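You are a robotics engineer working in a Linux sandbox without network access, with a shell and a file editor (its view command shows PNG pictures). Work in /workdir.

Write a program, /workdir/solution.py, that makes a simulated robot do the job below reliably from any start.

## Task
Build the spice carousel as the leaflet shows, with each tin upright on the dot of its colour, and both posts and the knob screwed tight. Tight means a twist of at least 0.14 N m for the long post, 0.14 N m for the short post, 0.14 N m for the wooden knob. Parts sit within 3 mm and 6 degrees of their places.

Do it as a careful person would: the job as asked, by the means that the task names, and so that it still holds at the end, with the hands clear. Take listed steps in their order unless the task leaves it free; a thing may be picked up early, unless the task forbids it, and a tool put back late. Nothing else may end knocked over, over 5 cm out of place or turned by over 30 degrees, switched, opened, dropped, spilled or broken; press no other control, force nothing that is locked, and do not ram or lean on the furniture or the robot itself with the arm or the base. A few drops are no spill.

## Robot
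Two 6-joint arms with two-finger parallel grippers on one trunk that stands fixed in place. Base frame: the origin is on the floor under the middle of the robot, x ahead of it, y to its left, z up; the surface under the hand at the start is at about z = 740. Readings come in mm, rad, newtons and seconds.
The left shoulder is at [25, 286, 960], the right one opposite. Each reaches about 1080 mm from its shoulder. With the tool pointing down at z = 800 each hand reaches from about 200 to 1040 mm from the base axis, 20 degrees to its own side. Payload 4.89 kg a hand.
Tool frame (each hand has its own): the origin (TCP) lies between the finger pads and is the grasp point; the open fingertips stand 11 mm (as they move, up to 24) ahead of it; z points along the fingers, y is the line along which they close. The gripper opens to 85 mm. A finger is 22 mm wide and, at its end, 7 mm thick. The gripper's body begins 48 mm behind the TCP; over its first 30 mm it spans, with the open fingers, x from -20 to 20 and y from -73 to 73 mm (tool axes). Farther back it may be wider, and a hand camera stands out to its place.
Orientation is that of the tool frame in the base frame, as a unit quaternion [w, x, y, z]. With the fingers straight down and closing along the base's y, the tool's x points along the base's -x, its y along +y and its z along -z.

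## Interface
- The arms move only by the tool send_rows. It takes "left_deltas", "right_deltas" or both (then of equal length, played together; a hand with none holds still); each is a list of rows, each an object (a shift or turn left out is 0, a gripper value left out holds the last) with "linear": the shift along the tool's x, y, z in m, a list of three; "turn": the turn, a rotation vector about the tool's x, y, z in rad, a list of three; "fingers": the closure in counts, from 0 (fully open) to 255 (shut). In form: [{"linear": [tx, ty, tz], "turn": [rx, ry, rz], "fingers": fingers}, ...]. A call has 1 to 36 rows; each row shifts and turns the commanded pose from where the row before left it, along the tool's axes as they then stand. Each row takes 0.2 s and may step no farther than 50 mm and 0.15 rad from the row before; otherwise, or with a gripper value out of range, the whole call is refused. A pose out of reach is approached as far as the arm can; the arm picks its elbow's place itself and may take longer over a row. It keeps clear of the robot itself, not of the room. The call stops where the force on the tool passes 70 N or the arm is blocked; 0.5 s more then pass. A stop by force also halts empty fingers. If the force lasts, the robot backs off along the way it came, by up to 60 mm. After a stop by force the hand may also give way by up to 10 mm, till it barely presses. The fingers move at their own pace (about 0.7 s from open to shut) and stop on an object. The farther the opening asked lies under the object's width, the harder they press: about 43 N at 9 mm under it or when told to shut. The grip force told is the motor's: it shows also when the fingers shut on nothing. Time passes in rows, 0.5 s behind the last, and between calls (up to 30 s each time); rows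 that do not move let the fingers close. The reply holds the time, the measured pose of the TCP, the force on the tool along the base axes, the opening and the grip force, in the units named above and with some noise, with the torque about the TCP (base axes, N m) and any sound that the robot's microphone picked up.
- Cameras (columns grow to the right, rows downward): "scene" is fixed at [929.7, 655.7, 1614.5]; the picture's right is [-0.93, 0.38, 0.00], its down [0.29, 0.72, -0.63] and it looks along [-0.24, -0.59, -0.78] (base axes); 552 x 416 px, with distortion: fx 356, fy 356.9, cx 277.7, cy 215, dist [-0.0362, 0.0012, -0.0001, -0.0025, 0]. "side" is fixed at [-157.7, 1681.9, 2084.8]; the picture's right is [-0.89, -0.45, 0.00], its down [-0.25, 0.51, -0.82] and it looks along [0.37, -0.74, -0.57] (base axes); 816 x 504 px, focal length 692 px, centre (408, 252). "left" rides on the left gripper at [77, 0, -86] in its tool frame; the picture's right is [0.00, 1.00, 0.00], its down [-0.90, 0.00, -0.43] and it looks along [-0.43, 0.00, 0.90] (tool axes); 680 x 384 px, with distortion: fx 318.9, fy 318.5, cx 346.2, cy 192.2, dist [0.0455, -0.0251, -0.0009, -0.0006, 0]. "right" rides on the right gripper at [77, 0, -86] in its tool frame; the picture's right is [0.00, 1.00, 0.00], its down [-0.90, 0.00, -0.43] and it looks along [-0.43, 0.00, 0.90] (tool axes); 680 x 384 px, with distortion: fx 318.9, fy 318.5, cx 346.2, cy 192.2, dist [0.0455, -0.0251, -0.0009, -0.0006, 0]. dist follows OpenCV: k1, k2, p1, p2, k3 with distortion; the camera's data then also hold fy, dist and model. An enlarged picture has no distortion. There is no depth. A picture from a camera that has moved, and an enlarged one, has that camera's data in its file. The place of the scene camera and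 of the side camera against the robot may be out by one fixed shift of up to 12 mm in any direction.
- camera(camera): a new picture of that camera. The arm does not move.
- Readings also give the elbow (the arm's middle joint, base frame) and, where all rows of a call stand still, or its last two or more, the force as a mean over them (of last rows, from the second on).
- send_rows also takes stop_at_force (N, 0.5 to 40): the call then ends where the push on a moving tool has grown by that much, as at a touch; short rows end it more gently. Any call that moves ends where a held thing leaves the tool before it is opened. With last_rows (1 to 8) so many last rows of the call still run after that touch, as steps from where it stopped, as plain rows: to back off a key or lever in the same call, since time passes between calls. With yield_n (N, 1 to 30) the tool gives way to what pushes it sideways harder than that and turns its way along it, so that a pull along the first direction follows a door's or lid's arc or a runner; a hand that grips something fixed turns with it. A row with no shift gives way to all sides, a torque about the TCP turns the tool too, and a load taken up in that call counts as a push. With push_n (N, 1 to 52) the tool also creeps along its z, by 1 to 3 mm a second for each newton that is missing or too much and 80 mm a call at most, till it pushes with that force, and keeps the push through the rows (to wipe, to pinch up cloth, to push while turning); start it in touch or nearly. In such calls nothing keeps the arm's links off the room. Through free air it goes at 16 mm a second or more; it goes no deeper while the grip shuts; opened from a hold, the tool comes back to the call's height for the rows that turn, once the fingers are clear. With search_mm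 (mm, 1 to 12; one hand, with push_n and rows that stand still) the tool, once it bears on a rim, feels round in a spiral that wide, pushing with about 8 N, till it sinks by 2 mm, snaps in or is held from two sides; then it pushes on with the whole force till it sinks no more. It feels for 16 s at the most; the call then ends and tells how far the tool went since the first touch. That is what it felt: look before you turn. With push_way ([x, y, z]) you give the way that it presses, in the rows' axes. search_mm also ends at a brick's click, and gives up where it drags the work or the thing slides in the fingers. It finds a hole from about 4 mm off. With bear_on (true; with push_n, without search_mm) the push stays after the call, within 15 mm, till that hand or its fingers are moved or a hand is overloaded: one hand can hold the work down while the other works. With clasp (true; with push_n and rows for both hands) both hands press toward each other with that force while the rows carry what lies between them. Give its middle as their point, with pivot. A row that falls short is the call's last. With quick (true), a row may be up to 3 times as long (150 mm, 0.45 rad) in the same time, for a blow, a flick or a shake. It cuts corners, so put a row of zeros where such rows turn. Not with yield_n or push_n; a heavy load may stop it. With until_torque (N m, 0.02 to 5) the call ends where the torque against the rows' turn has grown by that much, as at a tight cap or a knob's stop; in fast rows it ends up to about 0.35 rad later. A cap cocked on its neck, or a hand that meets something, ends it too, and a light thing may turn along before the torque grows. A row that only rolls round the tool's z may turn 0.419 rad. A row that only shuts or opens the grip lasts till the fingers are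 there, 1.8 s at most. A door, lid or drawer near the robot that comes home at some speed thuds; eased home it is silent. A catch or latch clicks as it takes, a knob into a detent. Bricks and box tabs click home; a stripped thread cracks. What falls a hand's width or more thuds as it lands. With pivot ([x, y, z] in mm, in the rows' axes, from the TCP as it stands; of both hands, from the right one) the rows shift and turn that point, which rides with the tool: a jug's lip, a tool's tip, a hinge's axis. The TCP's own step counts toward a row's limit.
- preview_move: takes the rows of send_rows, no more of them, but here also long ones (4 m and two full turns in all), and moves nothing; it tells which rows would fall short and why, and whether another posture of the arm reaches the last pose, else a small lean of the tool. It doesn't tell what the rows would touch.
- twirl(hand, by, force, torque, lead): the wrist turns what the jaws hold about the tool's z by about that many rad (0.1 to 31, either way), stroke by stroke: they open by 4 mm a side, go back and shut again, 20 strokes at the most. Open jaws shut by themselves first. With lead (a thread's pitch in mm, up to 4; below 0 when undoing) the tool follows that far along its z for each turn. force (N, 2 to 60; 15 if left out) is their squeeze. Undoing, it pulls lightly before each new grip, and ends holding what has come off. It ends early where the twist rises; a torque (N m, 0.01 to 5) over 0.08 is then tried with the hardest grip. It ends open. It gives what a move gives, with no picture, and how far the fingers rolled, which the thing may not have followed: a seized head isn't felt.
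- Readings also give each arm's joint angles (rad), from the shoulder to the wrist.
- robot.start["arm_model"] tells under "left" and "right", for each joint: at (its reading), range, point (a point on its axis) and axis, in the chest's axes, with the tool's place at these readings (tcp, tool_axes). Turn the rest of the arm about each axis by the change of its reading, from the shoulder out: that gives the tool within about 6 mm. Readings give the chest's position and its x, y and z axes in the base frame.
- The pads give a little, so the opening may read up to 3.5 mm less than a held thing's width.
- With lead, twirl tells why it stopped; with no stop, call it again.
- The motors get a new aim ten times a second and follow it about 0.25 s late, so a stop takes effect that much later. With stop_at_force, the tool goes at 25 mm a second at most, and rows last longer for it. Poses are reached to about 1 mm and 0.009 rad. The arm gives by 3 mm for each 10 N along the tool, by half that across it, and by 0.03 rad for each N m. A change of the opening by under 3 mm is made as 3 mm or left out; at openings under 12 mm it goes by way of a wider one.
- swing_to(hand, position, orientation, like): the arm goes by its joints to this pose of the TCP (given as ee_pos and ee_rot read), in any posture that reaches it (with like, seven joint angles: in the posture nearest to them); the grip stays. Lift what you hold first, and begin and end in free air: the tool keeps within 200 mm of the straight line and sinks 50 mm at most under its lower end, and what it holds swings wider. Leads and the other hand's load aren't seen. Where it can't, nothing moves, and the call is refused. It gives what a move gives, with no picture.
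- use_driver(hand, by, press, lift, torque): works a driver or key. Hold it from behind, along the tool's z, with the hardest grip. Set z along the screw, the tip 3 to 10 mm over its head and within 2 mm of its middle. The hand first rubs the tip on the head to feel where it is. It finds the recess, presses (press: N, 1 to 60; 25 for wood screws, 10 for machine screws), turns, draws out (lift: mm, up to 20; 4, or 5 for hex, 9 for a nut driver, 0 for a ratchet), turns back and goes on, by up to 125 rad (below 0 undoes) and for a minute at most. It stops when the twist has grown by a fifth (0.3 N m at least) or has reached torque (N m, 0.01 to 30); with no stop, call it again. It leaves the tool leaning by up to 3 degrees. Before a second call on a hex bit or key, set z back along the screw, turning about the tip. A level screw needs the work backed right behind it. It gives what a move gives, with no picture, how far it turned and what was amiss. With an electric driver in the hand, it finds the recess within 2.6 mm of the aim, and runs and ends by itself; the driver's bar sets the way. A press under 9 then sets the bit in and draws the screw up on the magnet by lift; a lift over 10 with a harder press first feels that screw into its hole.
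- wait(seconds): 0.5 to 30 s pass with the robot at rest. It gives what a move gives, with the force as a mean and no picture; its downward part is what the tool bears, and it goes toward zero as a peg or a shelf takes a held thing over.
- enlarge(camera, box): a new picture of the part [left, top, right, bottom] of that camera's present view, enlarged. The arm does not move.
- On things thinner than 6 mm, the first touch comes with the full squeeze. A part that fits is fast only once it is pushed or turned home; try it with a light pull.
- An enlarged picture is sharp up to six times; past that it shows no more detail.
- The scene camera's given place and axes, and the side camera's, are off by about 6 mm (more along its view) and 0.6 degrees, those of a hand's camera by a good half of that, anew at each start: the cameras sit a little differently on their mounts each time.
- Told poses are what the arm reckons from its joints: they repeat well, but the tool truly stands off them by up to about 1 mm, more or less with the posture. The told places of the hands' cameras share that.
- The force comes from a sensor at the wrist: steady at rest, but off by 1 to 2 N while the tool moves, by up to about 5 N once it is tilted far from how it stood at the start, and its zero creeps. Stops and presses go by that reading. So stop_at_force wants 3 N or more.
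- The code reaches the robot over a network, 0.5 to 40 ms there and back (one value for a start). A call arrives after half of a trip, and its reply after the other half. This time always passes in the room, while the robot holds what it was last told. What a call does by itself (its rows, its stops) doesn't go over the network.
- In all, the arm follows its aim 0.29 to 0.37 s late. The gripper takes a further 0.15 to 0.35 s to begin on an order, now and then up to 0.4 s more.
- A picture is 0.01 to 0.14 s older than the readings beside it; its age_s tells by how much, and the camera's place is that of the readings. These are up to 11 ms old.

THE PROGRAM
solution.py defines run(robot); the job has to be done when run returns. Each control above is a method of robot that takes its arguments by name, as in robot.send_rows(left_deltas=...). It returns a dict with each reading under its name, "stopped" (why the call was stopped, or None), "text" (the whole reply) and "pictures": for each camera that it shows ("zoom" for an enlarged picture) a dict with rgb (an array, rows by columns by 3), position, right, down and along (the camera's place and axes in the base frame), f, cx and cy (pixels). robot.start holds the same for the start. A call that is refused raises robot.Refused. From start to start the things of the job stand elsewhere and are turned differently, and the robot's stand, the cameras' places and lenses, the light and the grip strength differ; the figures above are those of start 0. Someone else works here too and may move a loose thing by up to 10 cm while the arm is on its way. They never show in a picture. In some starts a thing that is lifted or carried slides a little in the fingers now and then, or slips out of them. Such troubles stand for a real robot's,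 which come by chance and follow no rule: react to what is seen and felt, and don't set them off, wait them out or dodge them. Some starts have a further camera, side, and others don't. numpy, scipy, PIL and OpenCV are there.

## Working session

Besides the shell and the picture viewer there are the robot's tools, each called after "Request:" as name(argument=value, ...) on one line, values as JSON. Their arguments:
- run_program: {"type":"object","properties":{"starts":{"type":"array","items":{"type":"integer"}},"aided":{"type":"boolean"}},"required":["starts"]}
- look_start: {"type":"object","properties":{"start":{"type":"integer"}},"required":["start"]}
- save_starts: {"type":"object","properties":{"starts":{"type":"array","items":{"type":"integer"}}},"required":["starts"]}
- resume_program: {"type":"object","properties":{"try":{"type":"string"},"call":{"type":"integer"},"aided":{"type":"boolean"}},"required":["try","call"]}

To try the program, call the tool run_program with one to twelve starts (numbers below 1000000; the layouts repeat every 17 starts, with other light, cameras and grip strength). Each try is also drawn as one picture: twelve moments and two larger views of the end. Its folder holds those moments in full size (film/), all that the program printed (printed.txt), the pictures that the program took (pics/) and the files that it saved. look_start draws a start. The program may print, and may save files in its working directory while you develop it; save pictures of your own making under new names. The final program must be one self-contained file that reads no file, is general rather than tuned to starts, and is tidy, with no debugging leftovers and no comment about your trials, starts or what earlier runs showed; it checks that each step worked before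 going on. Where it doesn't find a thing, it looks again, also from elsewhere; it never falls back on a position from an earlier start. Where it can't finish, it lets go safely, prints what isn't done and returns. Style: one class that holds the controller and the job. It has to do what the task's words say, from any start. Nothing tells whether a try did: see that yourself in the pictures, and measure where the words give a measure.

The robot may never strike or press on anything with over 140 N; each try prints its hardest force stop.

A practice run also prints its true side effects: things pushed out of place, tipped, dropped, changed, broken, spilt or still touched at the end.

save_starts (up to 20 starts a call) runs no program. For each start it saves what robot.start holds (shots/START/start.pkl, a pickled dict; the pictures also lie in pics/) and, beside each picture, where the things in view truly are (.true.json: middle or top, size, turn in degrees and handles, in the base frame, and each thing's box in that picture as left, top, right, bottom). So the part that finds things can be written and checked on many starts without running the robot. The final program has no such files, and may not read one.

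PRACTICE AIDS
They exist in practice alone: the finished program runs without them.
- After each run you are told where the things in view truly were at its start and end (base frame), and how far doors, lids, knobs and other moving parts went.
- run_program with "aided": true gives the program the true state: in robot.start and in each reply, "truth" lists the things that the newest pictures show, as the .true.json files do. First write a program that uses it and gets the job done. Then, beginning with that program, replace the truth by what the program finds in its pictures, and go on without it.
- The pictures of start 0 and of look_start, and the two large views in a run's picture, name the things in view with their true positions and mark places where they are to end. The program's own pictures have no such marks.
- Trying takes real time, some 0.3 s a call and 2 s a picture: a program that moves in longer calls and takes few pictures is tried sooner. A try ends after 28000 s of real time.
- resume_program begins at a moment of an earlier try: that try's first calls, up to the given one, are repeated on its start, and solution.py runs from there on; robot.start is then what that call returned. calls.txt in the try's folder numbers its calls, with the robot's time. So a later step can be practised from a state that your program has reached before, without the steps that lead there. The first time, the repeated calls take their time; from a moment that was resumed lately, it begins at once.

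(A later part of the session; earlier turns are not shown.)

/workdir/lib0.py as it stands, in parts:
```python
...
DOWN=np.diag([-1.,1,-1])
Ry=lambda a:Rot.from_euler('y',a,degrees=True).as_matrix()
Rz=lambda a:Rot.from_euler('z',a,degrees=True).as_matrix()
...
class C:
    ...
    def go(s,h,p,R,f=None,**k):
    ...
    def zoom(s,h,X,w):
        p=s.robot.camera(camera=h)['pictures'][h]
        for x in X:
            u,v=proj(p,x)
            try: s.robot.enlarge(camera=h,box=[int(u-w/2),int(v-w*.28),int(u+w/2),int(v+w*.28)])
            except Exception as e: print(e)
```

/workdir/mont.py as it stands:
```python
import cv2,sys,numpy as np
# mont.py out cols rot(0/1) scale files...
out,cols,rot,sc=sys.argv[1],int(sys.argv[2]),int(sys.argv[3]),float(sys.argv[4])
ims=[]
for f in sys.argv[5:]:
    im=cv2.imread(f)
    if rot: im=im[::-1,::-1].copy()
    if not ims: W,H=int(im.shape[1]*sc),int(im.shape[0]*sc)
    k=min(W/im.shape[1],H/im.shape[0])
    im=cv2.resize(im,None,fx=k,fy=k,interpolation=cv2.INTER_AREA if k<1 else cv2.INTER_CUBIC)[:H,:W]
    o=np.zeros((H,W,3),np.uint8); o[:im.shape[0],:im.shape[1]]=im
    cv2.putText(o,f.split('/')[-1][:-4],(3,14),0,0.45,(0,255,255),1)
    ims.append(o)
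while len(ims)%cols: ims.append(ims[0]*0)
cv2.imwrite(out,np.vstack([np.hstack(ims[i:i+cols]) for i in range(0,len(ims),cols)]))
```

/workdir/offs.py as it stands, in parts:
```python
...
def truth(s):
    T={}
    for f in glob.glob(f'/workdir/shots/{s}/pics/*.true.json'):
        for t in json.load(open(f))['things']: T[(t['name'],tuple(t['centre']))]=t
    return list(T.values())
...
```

```bash
cd /workdir; ls runs; ls runs/004_start0/pics | tr '\n' ' '
```

```text
002_start0
003_start0
004_start0
004_start1
004_start2
004_start3
004_start4
004_start5
004_start6
004_start7
004_start8
005_start10
005_start11
005_start12
005_start13
005_start14
005_start15
005_start16
005_start9
000_left.json 000_left.png 000_right.json 000_right.png 000_scene.json 000_scene.png 000_side.json 000_side.png 002_right.json 002_right.png 004_left.json 004_left.png 007_left.json 007_left.png 009_left.json 009_left.png 011_left.json 011_left.png 014_left.json 014_left.png 016_right.json 016_right.png 018_right.json 018_right.png 021_right.json 021_right.png 023_right.json 023_right.png 
```

```bash
cd /workdir; mkdir -p sv; for s in $(seq 0 16); do d=$(ls -d runs/00[45]_start$s); i=0; for f in $(ls $d/pics/*.png | grep -v /000_); do cp $f sv/s${s}_$i.png; cp ${f%.png}.json sv/s${s}_$i.json; i=$((i+1)); done; done
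python3 - <<'E'
import cv2,numpy as np
ims=[]
for s in range(17):
    im=cv2.imread(f'sv/s{s}_8.png')[40:350,200:640][::-1,::-1].copy()
    cv2.putText(im,str(s),(3,20),0,0.7,(0,255,255),2); ims.append(im)
cv2.imwrite('m1.png',np.vstack([np.hstack(ims[i:i+3]) for i in (0,3,6)]))
ims.append(ims[0]*0)
cv2.imwrite('m2.png',np.vstack([np.hstack(ims[i:i+3]) for i in (9,12,15)]))
E
```

```text
(no output)
```

View /workdir/m1.png

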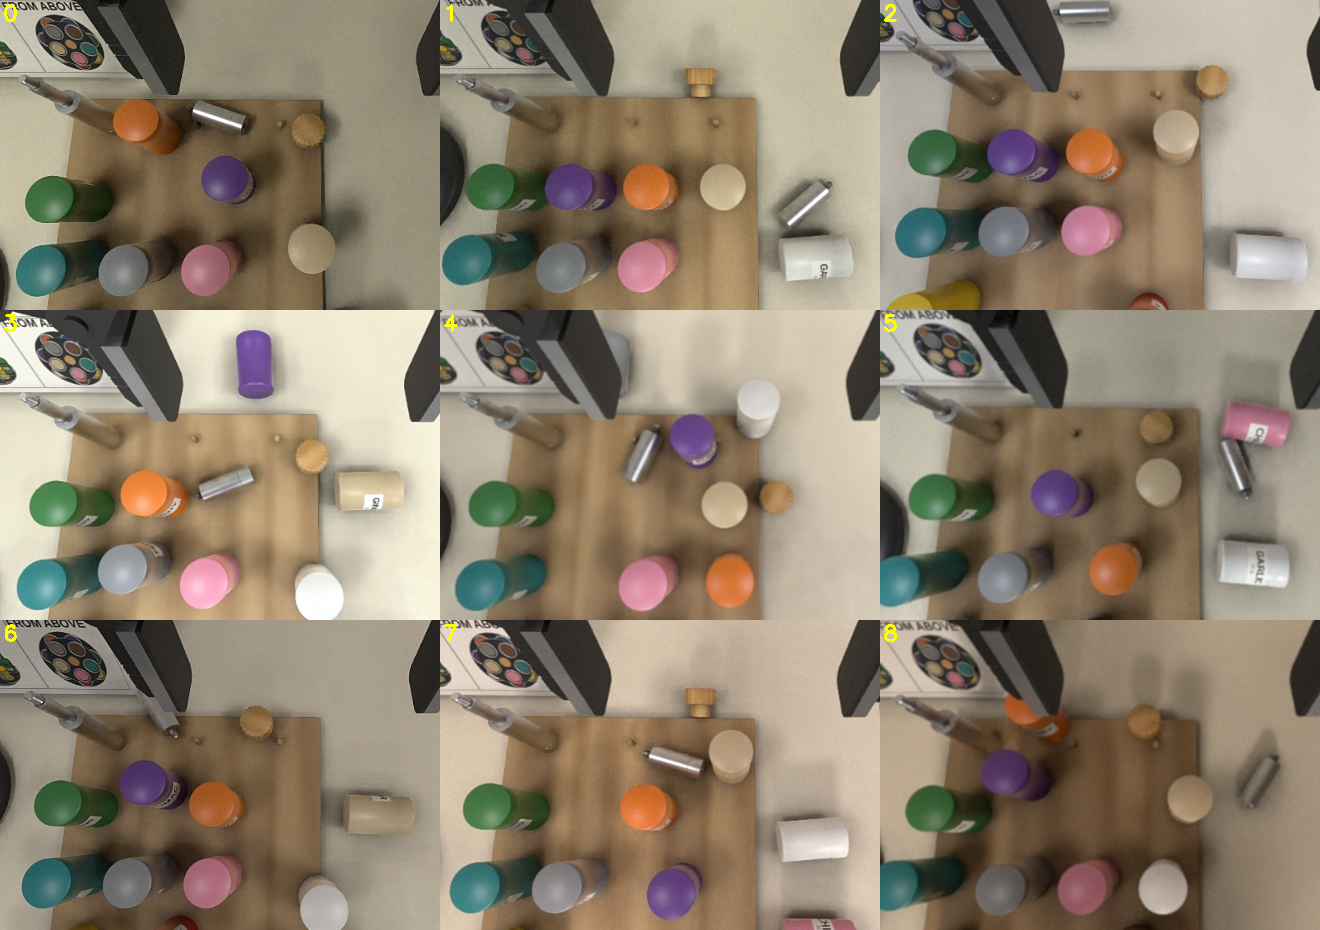

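View /workdir/m2.png

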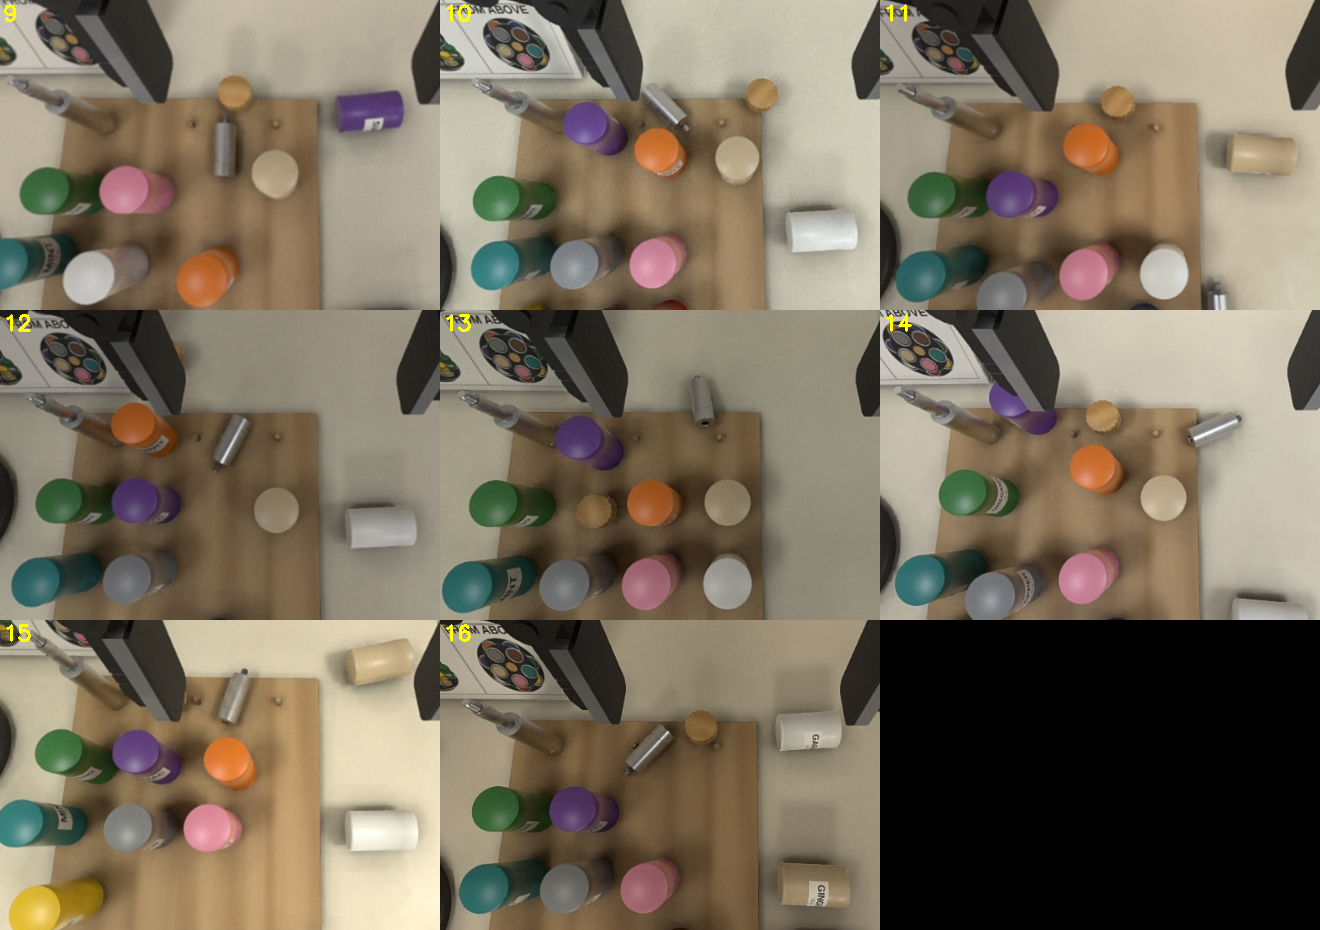

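```bash
cd /workdir; cat lib0.py > solution.py; cat >> solution.py <<'E'
def run(robot):
    c=C(robot)
    def look(h,X,d,elev,yaw,ws,off=0):
        # camera looks at X from distance d, elev = angle from vertical
        R=Rz(yaw)@Ry(25.5-elev-off)@DOWN
        a=Rz(yaw)@np.array([np.sin(np.radians(elev)),0,-np.cos(np.radians(elev))])
        cam=np.array(X)-a*d
        c.go(h,cam-R@[77,0,-86],R)
        c.r=robot.wait(seconds=0.5)
        for w in ws:
            u,v=346,192-319*np.tan(np.radians(off))
            robot.enlarge(camera=h,box=[int(u-w/2),int(v-w*.28),int(u+w/2),int(v+w*.28)])
    look('right',[700,-285,762],260,0,0,[200])
    look('right',[700,-285,762],260,45,90,[200])
    look('right',[700,-285,762],260,0,0,[])
    look('right',[700,-285,762],260,45,-90,[200])
    look('right',[880,-165,757],300,20,0,[120])
    look('right',[880,-165,757],300,55,0,[120])
    look('right',[845,20,820],330,60,20,[300])
    c.go('right',[550,-300,1050],DOWN)
    look('left',[769,199,780],260,65,0,[260,120])
    look('left',[786,578,762],260,55,0,[330,120])
    look('left',[786,578,762],260,0,0,[330])
    look('left',[507,534,746],260,40,0,[120])
    r=robot.enlarge(camera='left',box=[0,0,680,384]);print(r['text'],{k:v for k,v in r['pictures']['zoom'].items() if k!='rgb'})
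    c.go('right',[600,-100,1000],Rz(90)@DOWN,f=110)
    look('left',[600,-100,1070],400,80,-90,[420])
    c.go('right',[600,-100,1000],DOWN)
    look('left',[600,-100,1070],400,80,-90,[420])
E
sed -i "s/^        print(s.r\['stopped'\].*/        if s.r['stopped']: print(s.r['text'])/" solution.py
```

```text
(no output)
```

Request:
run_program(starts=[1])

```text
start 1: the program ran to its end; ended at 58 s after 44 calls; force stops 0; side effects: none; picture: runs/006_start1/film.png
truly, at the start (base frame, mm): carousel foot middle [769.0, 199.0, 775.0], turned -152.0 degrees; bearing ring middle [797.0, 389.0, 755.0], turned 85.0 degrees; red spice tin middle [495.0, -97.0, 775.0], turned -46.0 degrees; yellow spice tin middle [608.0, 31.0, 784.0], turned -90.0 degrees; green spice tin middle [756.0, 31.0, 784.0], turned -90.0 degrees; blue spice tin middle [470.0, -189.0, 775.0], turned 176.0 degrees; orange spice tin middle [756.0, -117.0, 784.0], turned -90.0 degrees; purple spice tin middle [756.0, -43.0, 784.0], turned -90.0 degrees; white spice tin middle [684.0, -290.0, 762.0], turned -175.0 degrees; large carrier middle [786.0, 578.0, 762.0], turned -90.0 degrees; bearing ring middle [507.0, 534.0, 746.0], turned -169.0 degrees; pink spice tin middle [682.0, -117.0, 784.0], turned -90.0 degrees; teal spice tin middle [689.0, 43.0, 784.0], turned 100.0 degrees; brown spice tin middle [500.0, -15.0, 775.0], turned 24.0 degrees; grey spice tin middle [682.0, -43.0, 784.0], turned -90.0 degrees; beige spice tin middle [756.0, -191.0, 784.0], turned -90.0 degrees
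truly, at the end (base frame, mm): carousel foot middle [769.0, 199.0, 775.0], turned -152.0 degrees; bearing ring middle [797.0, 389.0, 755.0], turned 85.0 degrees; red spice tin middle [495.0, -97.0, 775.0], turned -46.0 degrees; yellow spice tin middle [608.0, 31.0, 784.0], turned -90.0 degrees; green spice tin middle [756.0, 31.0, 784.0], turned -90.0 degrees; blue spice tin middle [470.0, -189.0, 775.0], turned 176.0 degrees; orange spice tin middle [756.0, -117.0, 784.0], turned -90.0 degrees; purple spice tin middle [756.0, -43.0, 784.0], turned -90.0 degrees; white spice tin middle [684.0, -290.0, 762.0], turned -175.0 degrees; large carrier middle [786.0, 578.0, 762.0], turned -90.0 degrees; bearing ring middle [507.0, 534.0, 746.0], turned -169.0 degrees; pink spice tin middle [682.0, -117.0, 784.0], turned -90.0 degrees; teal spice tin middle [689.0, 43.0, 784.0], turned 100.0 degrees; brown spice tin middle [500.0, -15.0, 775.0], turned 24.0 degrees; grey spice tin middle [682.0, -43.0, 784.0], turned -90.0 degrees; beige spice tin middle [756.0, -191.0, 784.0], turned -90.0 degrees
1.01 times; it has an f, cx and cy of its own {'position': array([339.9, 534.8, 944.8]), 'right': array([0.0017, 1.    , 0.    ]), 'down': array([ 0.765 , -0.0013,  0.6441]), 'along': array([ 0.6441, -0.001 , -0.765 ]), 'f': 322.6, 'cx': 345.8, 'cy': 192.0, 'age_s': 0.042}
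```

```bash
cd /workdir; F=($(ls runs/006_start1/pics/*zoom.png)); python3 mont.py m1.png 2 1 1 ${F[@]:0:6}; python3 mont.py m2.png 2 1 1 ${F[@]:6:6} ${F[@]:13}
```

```text
(no output)
```

View /workdir/m1.png

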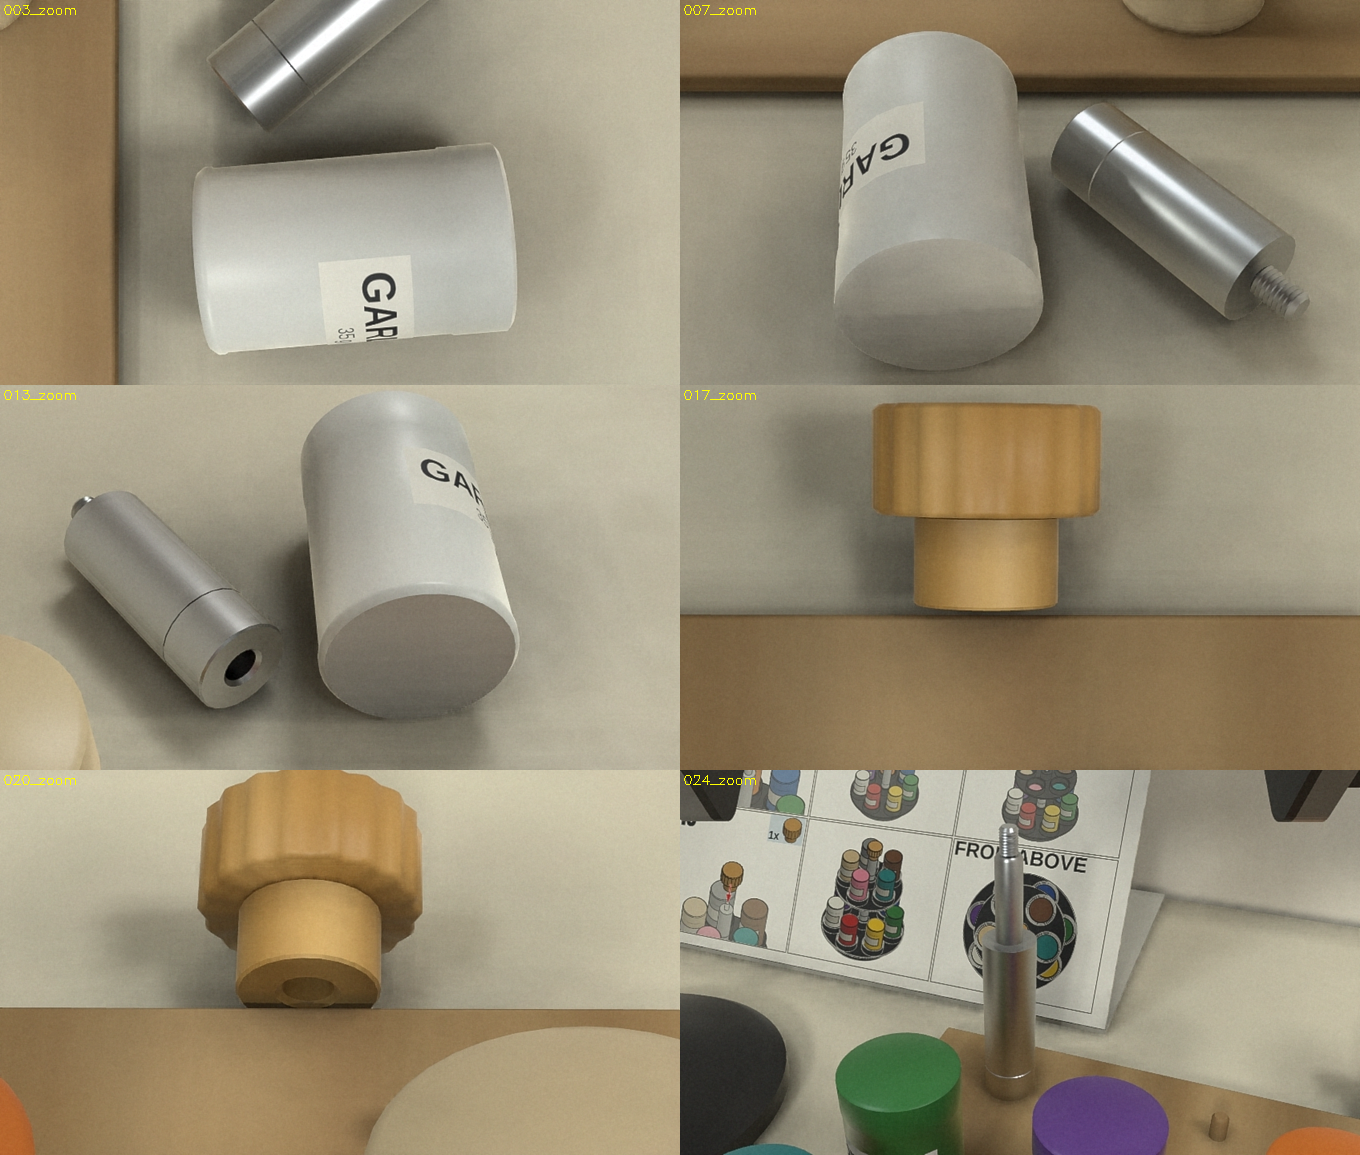

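View /workdir/m2.png

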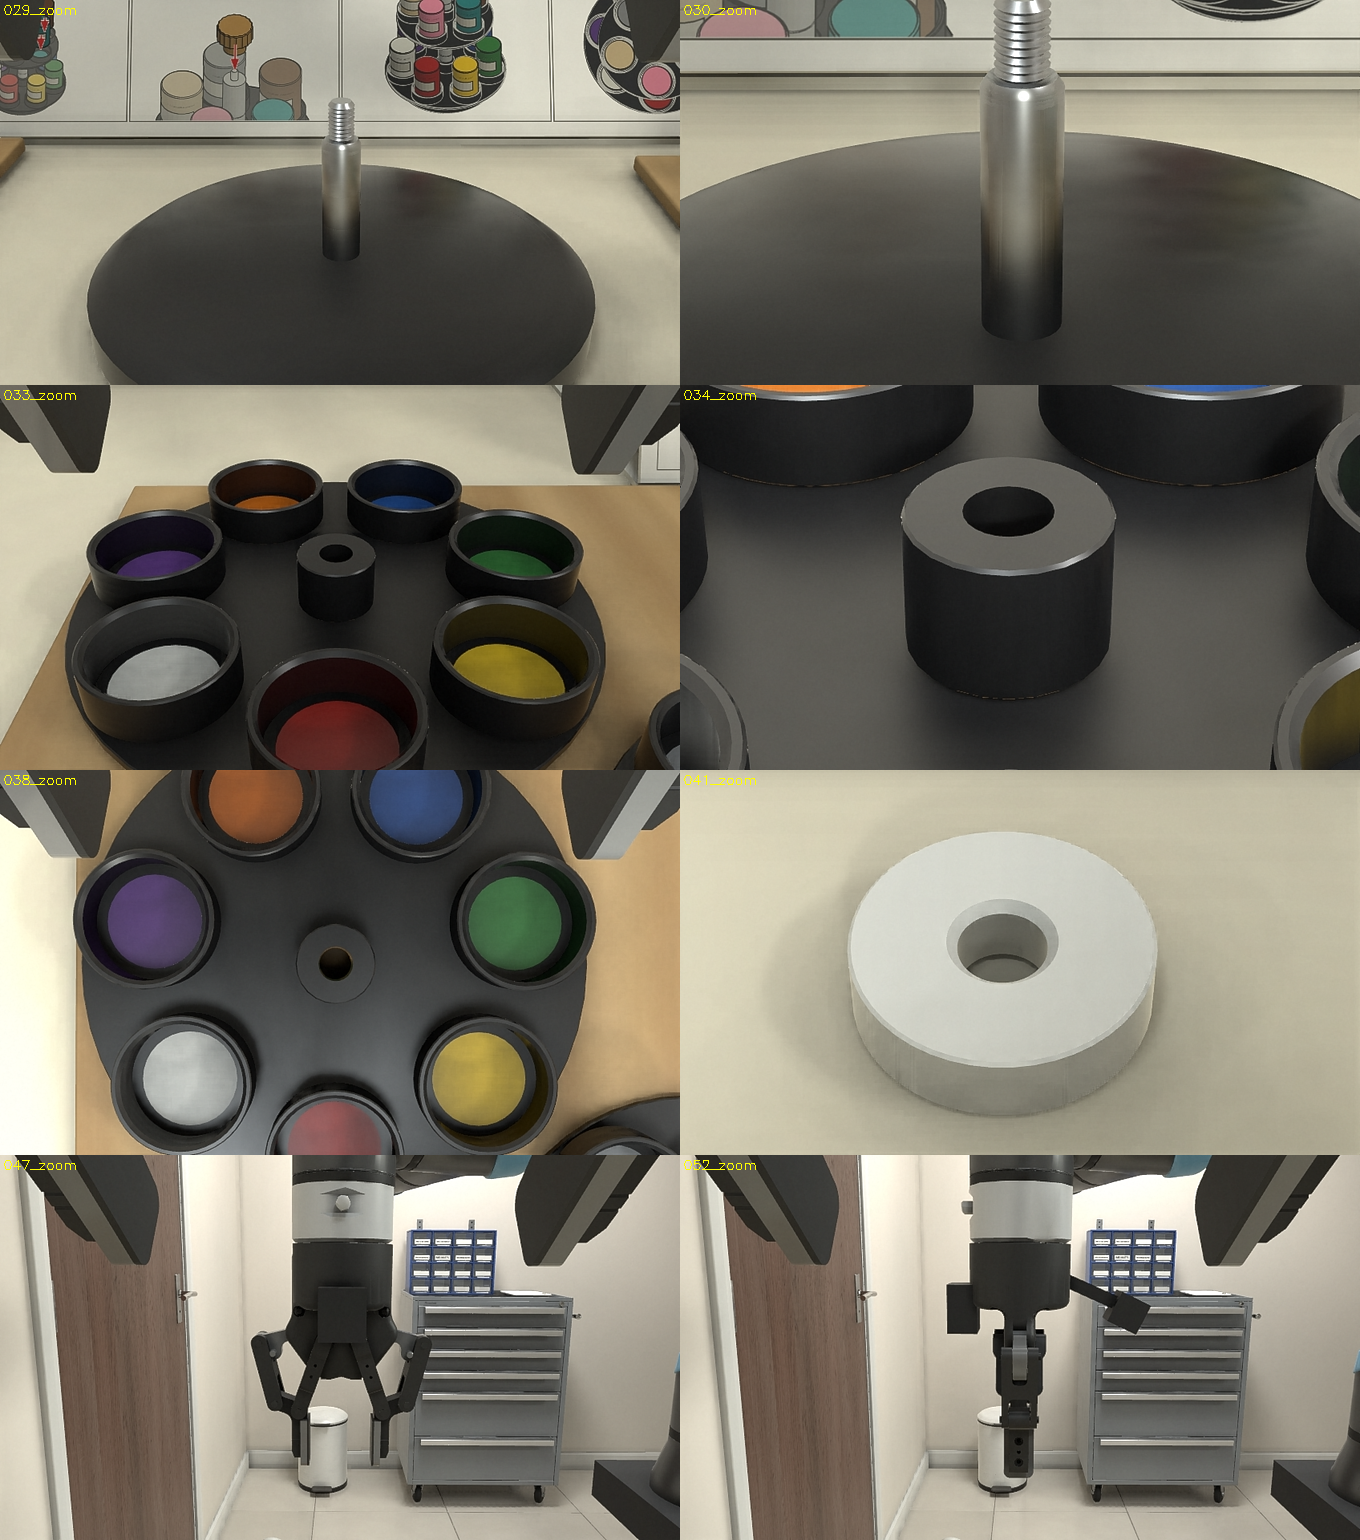

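```bash
cd /workdir
mkdir -p src; cat > src/a_geom.py <<'E'
"""Builds the spice carousel: finds the parts with the hand cameras, sets them upright, fits and screws them."""
from types import SimpleNamespace as Record

import cv2
import numpy as np
from scipy.optimize import linear_sum_assignment
from scipy.spatial.transform import Rotation

# Lengths are in mm and angles in rad. A part's frame lies in the middle of its underside, z pointing to its top.
X, Y, Z = np.eye(3)
DOWN = np.diag([-1.0, 1.0, -1.0])

# drums: (from z, to z, radius) of the cylinders that make up a part; rims: (radius, z) of its visible circles.
SHAPES = {
    'tin': Record(drums=[(0, 4, 22), (4, 58, 21.5), (58, 70, 22)], rims=[(21.8, 69.8), (21.8, 1.5)]),
    'ring': Record(drums=[(0, 12, 22)], rims=[(21.8, 11.8), (21.8, 0.2), (8, 12), (8, 0)]),
    'foot': Record(drums=[(0, 12, 80), (12, 57, 6), (57, 69, 4)], rims=[(80, 12), (80, 0), (3, 69)]),
    'long post': Record(drums=[(0, 80, 11), (80, 125, 6), (125, 137, 4)], rims=[(11, 0), (11, 80), (3, 137)]),
    'short post': Record(drums=[(0, 56, 11), (56, 68, 4)], rims=[(11, 0), (11, 56), (3, 68)]),
    'knob': Record(drums=[(0, 15, 11.5), (15, 33, 17.5)], rims=[(11.5, 0), (17.5, 15), (17.5, 33)]),
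    'large carrier': Record(drums=[(0, 4, 103), (4, 26, 14)], rims=[(103, 4), (103, 0), (14, 26), (6.4, 26)],
                            pitch=76, colours=('white', 'red', 'yellow', 'green', 'blue', 'orange', 'purple')),
    'small carrier': Record(drums=[(0, 4, 77), (4, 26, 14)], rims=[(77, 4), (77, 0), (14, 26), (6.4, 26)],
                            pitch=50, colours=('beige', 'pink', 'teal', 'brown', 'grey')),
}
POCKET = Record(floor=4.0, top=20.0, inner=23.3, outer=26.3, dot=19.0)


def unit(v):
    return v / np.maximum(np.linalg.norm(v, axis=-1, keepdims=True), 1e-9)


def turn(rotvec):
    return Rotation.from_rotvec(rotvec).as_matrix()


def rotvec(matrix):
    return Rotation.from_matrix(matrix).as_rotvec()


def swing(a, b):
    """The shortest rotation that takes direction a to direction b."""
    normal = np.cross(a, b)
    if np.linalg.norm(normal) < 1e-9:
        normal = np.cross(a, X if abs(a[0]) < 0.9 else Y)
    return turn(unit(normal) * angle(a, b))


def angle(a, b):
    return np.arctan2(np.linalg.norm(np.cross(a, b), axis=-1), np.sum(a * b, axis=-1))


def wrap(a):
    return (a + np.pi) % (2 * np.pi) - np.pi


def frame(rot, pos):
    """4 x 4 poses from rotations and positions; both may be stacks."""
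    rot, pos = np.asarray(rot, float), np.asarray(pos, float)
    pose = np.zeros(np.broadcast_shapes(rot.shape[:-2], pos.shape[:-1]) + (4, 4))
    pose[..., :3, :3], pose[..., :3, 3], pose[..., 3, 3] = rot, pos, 1
    return pose


def shifted(pose, by):
    return frame(pose[..., :3, :3], pose[..., :3, 3] + by)


def apply(pose, points):
    return np.asarray(points, float) @ np.swapaxes(pose[..., :3, :3], -1, -2) + (
        pose[..., None, :3, 3] if np.ndim(points) > 1 else pose[..., :3, 3])


def length(kind):
    return SHAPES[kind].drums[-1][1]


def girth(kind):
    return max(drum[2] for drum in SHAPES[kind].drums)


def middle(part):
    return part.pose[:3, 3] + part.pose[:3, 2] * length(part.kind) / 2


def pockets(kind):
    """The middles of a carrier's dots in its own frame."""
    shape = SHAPES[kind]
    count = len(getattr(shape, 'colours', ()))
    return np.array([[shape.pitch * np.cos(a), shape.pitch * np.sin(a), POCKET.floor]
                     for a in np.arange(count) * 2 * np.pi / max(count, 1)]).reshape(-1, 3)


def drums(parts):
    """The cylinders of these parts as rows of base, axis, length and radius."""
    rows = []
    for part in parts:
        base, axis = part.pose[:3, 3], part.pose[:3, 2]
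        rows += [[*(base + low * axis), *axis, high - low, radius] for low, high, radius in SHAPES[part.kind].drums]
        rows += [[*at, *axis, POCKET.top - POCKET.floor, POCKET.outer] for at in apply(part.pose, pockets(part.kind))]
    return np.array(rows, float).reshape(-1, 8)


def drums_hide(rows, points, eye, slack=0.6):
    """Which points lie behind one of the cylinders, seen from the eye."""
    start, ray = points[:, None] - rows[:, :3], (eye - points)[:, None]
    along, rise = np.sum(start * rows[:, 3:6], -1), np.sum(ray * rows[:, 3:6], -1) + 1e-9
    a = np.sum(ray * ray, -1) - rise ** 2 + 1e-9
    b = np.sum(start * ray, -1) - along * rise
    root = np.sqrt(np.maximum(b * b - a * (np.sum(start * start, -1) - along ** 2 - (rows[:, 7] - slack) ** 2), 0))
    ends = (slack - along) / rise, (rows[:, 6] - slack - along) / rise
    enter = np.maximum(np.maximum((-b - root) / a, np.minimum(*ends)), 0)
    leave = np.minimum(np.minimum((-b + root) / a, np.maximum(*ends)), 1)
    return np.any(leave > enter, axis=1)


def box_hides(pose, low, high, points, eye):
    """Which points lie behind a box that spans low to high in the given frame."""
    start, end = apply(np.linalg.inv(pose), points), apply(np.linalg.inv(pose), eye)
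    ends = (low - start) / (end - start + 1e-9), (high - start) / (end - start + 1e-9)
    return np.minimum(np.maximum(*ends).min(1), 1) > np.maximum(np.minimum(*ends).max(1), 0)


def fingertip(width):
    """How far the fingertips stand ahead of the TCP at this opening."""
    return np.sqrt(57.5 ** 2 - (width / 2 - 5.7) ** 2) - 33


def finger_boxes(width):
    """Boxes (low, high) in the tool frame round the fingers and their links."""
    tip, half = fingertip(width), width / 2
    boxes = []
    for side in (-1, 1):
        for reach, thick, near, far in ((12.5, 14, -1.5, 38), (16, 36, 36, 110)):
            ys = sorted((side * (half - 0.5), side * (half + thick)))
            boxes.append((np.array([-reach, ys[0], tip - far]), np.array([reach, ys[1], tip - near])))
    return boxes


def circle(centre, radius, count):
    a = (np.arange(count) + 0.5) * 2 * np.pi / count
    out = np.stack([np.cos(a), np.sin(a), 0 * a], 1)
    return centre + radius * out, np.cross(Z, out)


def outline(part, eye):
    """Points and tangents of a part's edges as seen from the eye, with the points at which to test their view."""
    shape, near = SHAPES[part.kind], apply(np.linalg.inv(part.pose), eye)
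    pieces = [circle(z * Z, radius, int(np.clip(2 * radius, 10, 60))) for radius, z in shape.rims]
    away, toward = np.hypot(*near[:2]), unit(near * [1, 1, 0])
    for low, high, radius in shape.drums:
        if away > 1.5 * radius and (high - low) * away / np.linalg.norm(near) > 3:
            zs = np.linspace(low + 1.5, high - 1.5, int((high - low) / 3))[:, None]
            for side in (-1, 1):
                out = radius / away * toward + side * np.sqrt(1 - (radius / away) ** 2) * np.cross(Z, toward)
                pieces.append((radius * out + zs * Z, np.tile(Z, (len(zs), 1))))
    pieces = [(points, tangents, points) for points, tangents in pieces]
    for centre in pockets(part.kind):
        points, tangents = circle(centre, POCKET.dot, 32)
        mouth = points + (near - points) * (POCKET.top - POCKET.floor) / (near[2] - POCKET.floor)
        seen = np.linalg.norm((mouth - centre)[:, :2], axis=1) < POCKET.inner - 1.5
        pieces.append((points[seen], tangents[seen], mouth[seen]))
    points, tangents, probes = (np.concatenate(column) for column in zip(*pieces))
    return apply(part.pose, points), tangents @ part.pose[:3, :3].T, apply(part.pose, probes)
E
cat > src/b_vision.py <<'E'


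def make_view(picture, tool, width, mount):
    """A picture with its camera; mount is the camera's correction (shift and turn), shared by all views of a hand."""
    axes = np.column_stack([picture['right'], picture['down'], picture['along']])
    rgb = picture['rgb'].astype(np.float32)
    smooth = cv2.GaussianBlur(np.sqrt(rgb + 12) * 22, (0, 0), 1.0)
    du, dv = (cv2.Sobel(smooth, cv2.CV_32F, *order, ksize=3, scale=1 / 8) for order in ((1, 0), (0, 1)))
    noise = max(0.35, float(np.percentile(np.sqrt(np.sum(du * du + dv * dv, 2)), 35)))
    return Record(rgb=rgb, du=du, dv=dv, noise=noise, f=picture['f'], tool=tool, width=width, mount=mount,
                  centre=np.array([picture['cx'], picture['cy']]) - 0.5, size=np.array(rgb.shape[1::-1]),
                  told=frame(Rotation.from_matrix(axes).as_matrix(), picture['position']), fields={})


def camera(view):
    return view.told @ frame(turn(view.mount[3:]), view.mount[:3])


def project(view, points):
    """Pixels and depths of points."""
    pose = camera(view)
    local = (points - pose[:3, 3]) @ pose[:3, :3]
    depth = np.maximum(local[..., 2], 1.0)
    return view.centre + view.f * local[..., :2] / depth[..., None], depth


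def sample(image, pixels):
    """The image at pixels given as rows by columns by 2."""
    return cv2.remap(image, pixels.astype(np.float32), None, cv2.INTER_LINEAR, borderMode=cv2.BORDER_CONSTANT)


def in_sight(view, points, blockers):
    """Which points lie in the picture and are hidden neither by the fingers nor by the cylinders."""
    pixels, eye = project(view, points)[0], camera(view)[:3, 3]
    seen = np.all((pixels > 3) & (pixels < view.size - 4), axis=1)
    for low, high in finger_boxes(view.width):
        seen &= ~box_hides(view.tool, low, high, points, eye)
    if len(blockers) and seen.any():
        seen[seen] = ~drums_hide(blockers, points[seen], eye)
    return seen


def edges_of(part, view, others=()):
    """The visible edge points of a part with their pixels, their normals in the picture and their mm per pixel."""
    points, tangents, probes = outline(part, camera(view)[:3, 3])
    seen = in_sight(view, probes, drums([part, *(other for other in others if other is not part)]))
    points, tangents = points[seen], tangents[seen]
    pixels, depth = project(view, points)
    along = unit(project(view, points + 0.1 * tangents)[0] - pixels)
    return Record(points=points, pixels=pixels, normals=along[:, ::-1] * [1, -1], scale=depth / view.f)


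def match(view, edges, span):
    """For each edge point the offset (pixels) to the likeliest edge within about span mm, and its strength (0 to 1)."""
    spread = np.maximum(span / edges.scale, 1.2)[:, None]
    reach = int(min(np.ceil(1.6 * spread.max()) + 1, 40))
    steps = np.arange(-reach, reach + 1)
    pixels = edges.pixels[:, None] + steps[:, None] * edges.normals[:, None]
    du, dv = sample(view.du, pixels), sample(view.dv, pixels)
    nu, nv = edges.normals[:, None, :1], edges.normals[:, None, 1:]
    across, along = np.linalg.norm(nu * du + nv * dv, axis=2), np.linalg.norm(nu * dv - nv * du, axis=2)
    before, here, after = across[:, :-2], across[:, 1:-1], across[:, 2:]
    clean = np.maximum(here - 1.5 * along[:, 1:-1] - 0.5 * view.noise, 0) * (here >= before) * (here > after)
    strength = clean / (clean + 2 * view.noise)
    offset = steps[1:-1] + np.clip(0.5 * (before - after) / np.minimum(before - 2 * here + after, -1e-6), -0.5, 0.5)
    best = np.argmax(strength * clean ** 0.25 * np.exp(-0.5 * (offset / spread) ** 2), axis=1)[:, None]
    return np.take_along_axis(offset, best, 1)[:, 0], np.take_along_axis(strength, best, 1)[:, 0]


def fit(parts, views, spans, leeway, axes=np.eye(3), others=(), mount=None):
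    """Moves the parts till their edges lie on those in the views.

    spans: the search width (mm) of each round; leeway: how far a part may be off along and about the axes;
    mount: a camera correction to be fitted together with them.
    """
    count = 6 * len(parts)
    prior = np.concatenate([np.tile(leeway, len(parts)), [4, 4, 4, 0.01, 0.01, 0.01]]) ** -2.0
    moved = np.zeros(count + 6)
    moved[count:] = 0 if mount is None else mount
    for span in spans:
        blocks = []
        for index, part in enumerate(parts):
            for view in views:
                edges = edges_of(part, view, others)
                if len(edges.points) < 6:
                    continue
                offset, strength = match(view, edges, span)
                eye = camera(view)
                local = (edges.points - eye[:3, 3]) @ eye[:3, :3]
                pull = np.column_stack([edges.normals, -np.sum(edges.normals * local[:, :2], 1) / local[:, 2]])
                world = pull @ eye[:3, :3].T
                rows = np.zeros((len(offset), count + 6))
                rows[:, 6 * index:6 * index + 6] = np.hstack([world @ axes,
                                                              np.cross(edges.points - middle(part), world) @ axes])
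                if view.mount is mount:
                    rows[:, count:] = -np.hstack([pull, np.cross(local, pull)])
                blur = np.hypot(0.5 * edges.scale, 0.12)
                blocks.append((rows, offset * edges.scale, strength / blur ** 2 / 4, np.maximum(blur, span / 3)))
        if not blocks:
            return
        rows, miss, weight, width = (np.concatenate(column) for column in zip(*blocks))
        step = np.zeros(count + 6)
        for tighten in (3.0, 1.5, 1.0):
            trust = weight / (1 + ((miss - rows @ step) / (tighten * width)) ** 2) ** 2
            step = np.linalg.solve(rows.T @ (rows * trust[:, None]) + np.diag(prior), rows.T @ (trust * miss) - prior * moved)
        moved += step
        for part, (shift, twist) in zip(parts, step[:count].reshape(-1, 2, 3)):
            centre, spin = middle(part), turn(axes @ twist)
            part.pose = frame(spin @ part.pose[:3, :3], centre + axes @ shift + spin @ (part.pose[:3, 3] - centre))
        if mount is not None:
            mount += step[count:]


def agreement(part, views, others=(), span=0.7):
    """How well (0 to 1) the views bear out a part's visible edges."""
    scores = [np.zeros(4)]
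    for view in views:
        edges = edges_of(part, view, others)
        if len(edges.points) >= 6:
            offset, strength = match(view, edges, span)
            scores.append(strength * np.exp(-0.5 * (offset / np.maximum(span / edges.scale, 1.0)) ** 2))
    return float(np.concatenate(scores).mean())
E
cat > dev.py <<'E'
import json,cv2,numpy as np,glob,os
from PIL import Image
def load_src(files=None):
    g={}
    for f in files or sorted(glob.glob('/workdir/src/[a-y]_*.py')): exec(compile(open(f).read(),f,'exec'),g)
    return g
G=load_src(); globals().update({k:v for k,v in G.items() if not k.startswith('__')})
np.set_printoptions(precision=2,suppress=True,linewidth=160)
def loadview(f,mount=None,width=85.):
    f=f.replace('.png','')
    d=json.load(open(f+'.json')); d['rgb']=np.array(Image.open(f+'.png').convert('RGB'))
    if 'dist' in d:
        K=np.array([[d['f'],0,d['cx']-.5],[0,d['fy'],d['cy']-.5],[0,0,1]]); K2=K.copy(); K2[1,1]=d['f']
        d['rgb']=cv2.undistort(d['rgb'],K,np.array(d['dist']),None,K2)
    Rc=np.column_stack([d['right'],d['down'],d['along']])
    s,c=0.431,0.9024
    M=np.column_stack([[0,1,0],[-c,0,-s],[-s,0,c]])
    Rt=Rc@M.T
    return make_view(d,frame(Rt,np.array(d['position'])-Rt@[77.5,0,-85.5]),width,np.zeros(6) if mount is None else mount)
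def P(kind,base,axis=(0,0,1),yaw=0,**k):
    return Record(kind=kind,name=kind,pose=frame(swing(Z,unit(np.array(axis,float)))@turn(yaw*Z),base),**k)
def draw(view,parts,others=(),sc=1,col=(0,255,0)):
    im=view.rgb[:,:,::-1].astype(np.uint8).copy()
    if sc!=1: im=cv2.resize(im,None,fx=sc,fy=sc,interpolation=cv2.INTER_CUBIC)
    for p in parts:
        e=edges_of(p,view,others)
        for u in e.pixels: cv2.circle(im,tuple(int(x) for x in ((u+.5)*sc-.5)*8),8,col,-1,cv2.LINE_AA,3)
    return im
def grid(ims,cols,out='/workdir/m1.png'):
    H=max(i.shape[0] for i in ims);W=max(i.shape[1] for i in ims)
    ims=[cv2.copyMakeBorder(i,0,H-i.shape[0],0,W-i.shape[1],0) for i in ims]
    while len(ims)%cols: ims.append(ims[0]*0)
    cv2.imwrite(out,np.vstack([np.hstack(ims[i:i+cols]) for i in range(0,len(ims),cols)]))
def ground(view,uv,z):
    c=camera(view); d=c[:3,:3]@np.append((np.array(uv,float)-view.centre)/view.f,1)
    return c[:3,3]+d*(z-c[2,3])/d[2]
def plane(view,o,ex,ey,xs,ys):
    pts=np.array(o)+xs[None,:,None]*ex+ys[:,None,None]*ey
    return sample(view.rgb,project(view,pts)[0])[:,:,::-1].astype(np.uint8).copy()
E
cat > t1.py <<'E'
from dev import *
D='runs/006_start1/pics/'
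mr=np.zeros(6); ml=np.zeros(6)
V={int(os.path.basename(f)[:3]):loadview(f,mr if int(os.path.basename(f)[:3])<25 else ml) for f in glob.glob(D+'*zoom.png')}
rot=lambda u,v:(679-u,383-v)
a,b=ground(V[3],rot(203,262),762),ground(V[3],rot(508,237),762)
tin=P('tin',(a+b)/2-35*unit(b-a),b-a)
a,b=ground(V[13],rot(240,282),751),ground(V[13],rot(102,140),751); print(a,b,np.linalg.norm(a-b))
sp=P('short post',a,b-a)
vs=[V[3],V[7],V[13]]
fit([tin],vs,[5,4,3,2,2,1,1,.5,.5],[10,10,10,.2,.2,.2],mount=mr); print(mr*[1,1,1,57,57,57],middle(tin),agreement(tin,vs))
a,b=ground(V[13],rot(240,282),751),ground(V[13],rot(102,140),751); print(a,b,np.linalg.norm(a-b))
sp=P('short post',a,b-a)
fit([sp],vs,[3,2,2,1,1,.5,.5],[10,10,10,.2,.2,.2],others=[tin]); print(sp.pose[:3,2:].T,agreement(sp,vs))
grid([draw(v,[tin,sp])[::-1,::-1] for v in vs],2)
E
python3 t1.py
```

```text
[ 724.23 -265.92  751.  ] [ 764.09 -315.57  751.  ] 63.67148989241728
[-1.68 -2.41  6.71  0.17 -0.17 -0.01] [ 683.91 -290.1   760.32] 0.7461687378532372
[ 720.99 -262.51  751.  ] [ 759.25 -310.19  751.  ] 61.1377544232966
[[   0.65   -0.76   -0.01]
 [ 720.5  -262.31  751.54]] 0.514480623901521
```

View /workdir/m1.png

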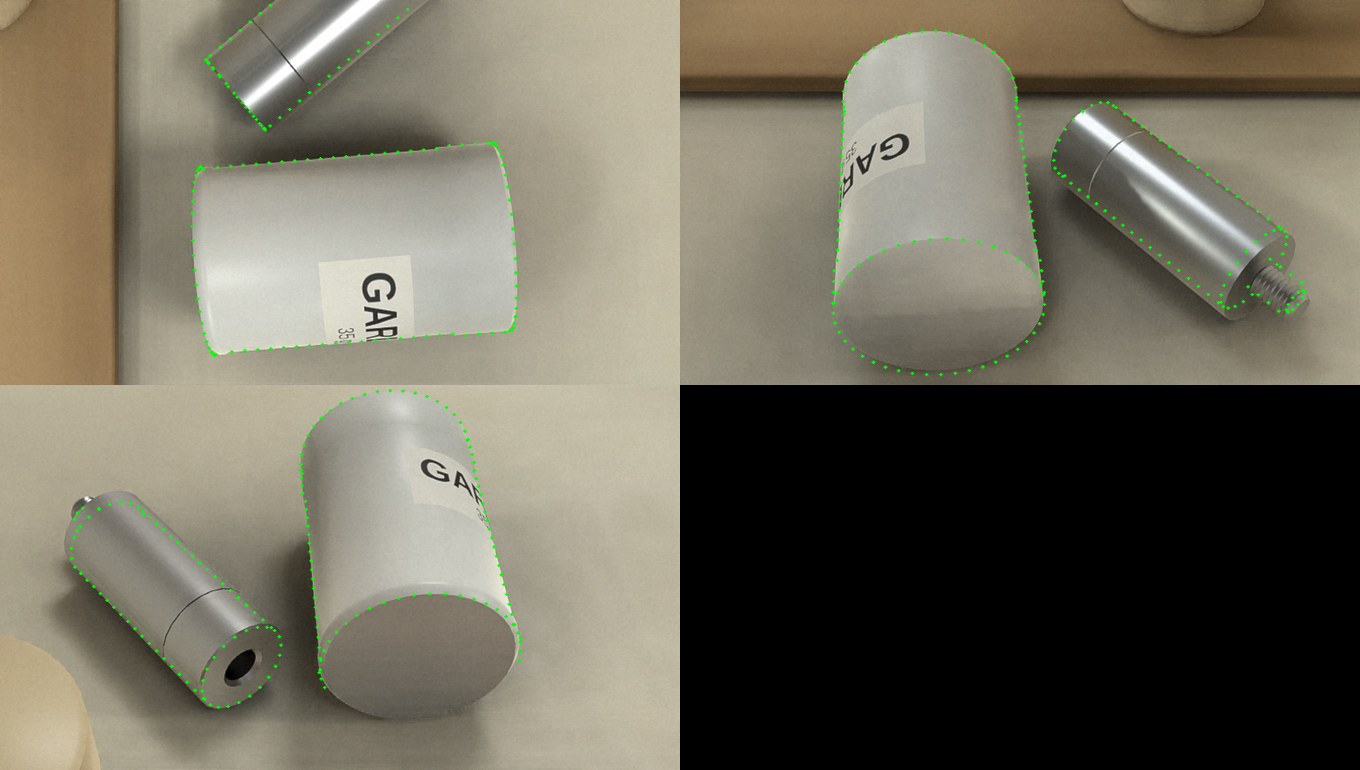

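```bash
cd /workdir; python3 - <<'E'
from dev import *
v=loadview('sv/s1_2')
im=plane(v,(0,0,753),Y,X,np.arange(250,700,1.),np.arange(500,900,1.))
g=cv2.cvtColor(im,cv2.COLOR_BGR2GRAY); m=cv2.morphologyEx((im.max(2)<70).astype(np.uint8),cv2.MORPH_CLOSE,np.ones((9,9)))
for c in cv2.findContours(m,0,1)[0]:
    (y,x),r=cv2.minEnclosingCircle(c)
    if r>40: print(x+500,y+250,r)
E
cat lib0.py > solution.py; cat >> solution.py <<'E'
def run(robot):
    c=C(robot)
    def look(h,X,d,elev,yaw,w):
        R=Rz(yaw)@Ry(25.5-elev)@DOWN
        a=Rz(yaw)@np.array([np.sin(np.radians(elev)),0,-np.cos(np.radians(elev))])
        cam=np.array(X)-a*d
        c.go(h,cam-R@[77,0,-86],R)
        c.r=robot.wait(seconds=0.5)
        u,v=346,192
        robot.enlarge(camera=h,box=[int(u-w/2),int(v-w*.28),int(u+w/2),int(v+w*.28)])
    def tour(h,X,d,w,els=((15,0),(55,0),(35,45),(50,80),(20,60),(20,-60),(50,-80),(35,-45))):
        for e,y in els: look(h,X,d,e,y,w)
        look(h,X,d+30,20,0,680)
    tour('right',[710,-285,762],260,230)
    tour('right',[875,-165,757],320,130,((25,0),(55,0),(50,45),(50,80),(30,60),(45,-30)))
    tour('right',[845,20,815],360,270,((45,0),(62,10),(55,45),(55,80),(35,60),(55,-30)))
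    tour('right',[495,-97,775],300,230)
    c.go('right',[550,-300,1050],DOWN)
    tour('left',[769,199,765],290,300)
    tour('left',[769,199,785],270,150,((60,0),(60,60),(60,-50)))
    tour('left',[786,578,762],290,400)
    tour('left',[650,425,762],260,340)
    tour('left',[507,534,746],260,130)
E
sed -i "s/^        print(s.r\['stopped'\].*/        if s.r['stopped']: print(s.r['text'][:200])/" solution.py
```

```text
795.5 474.5 247.20953369140625
```

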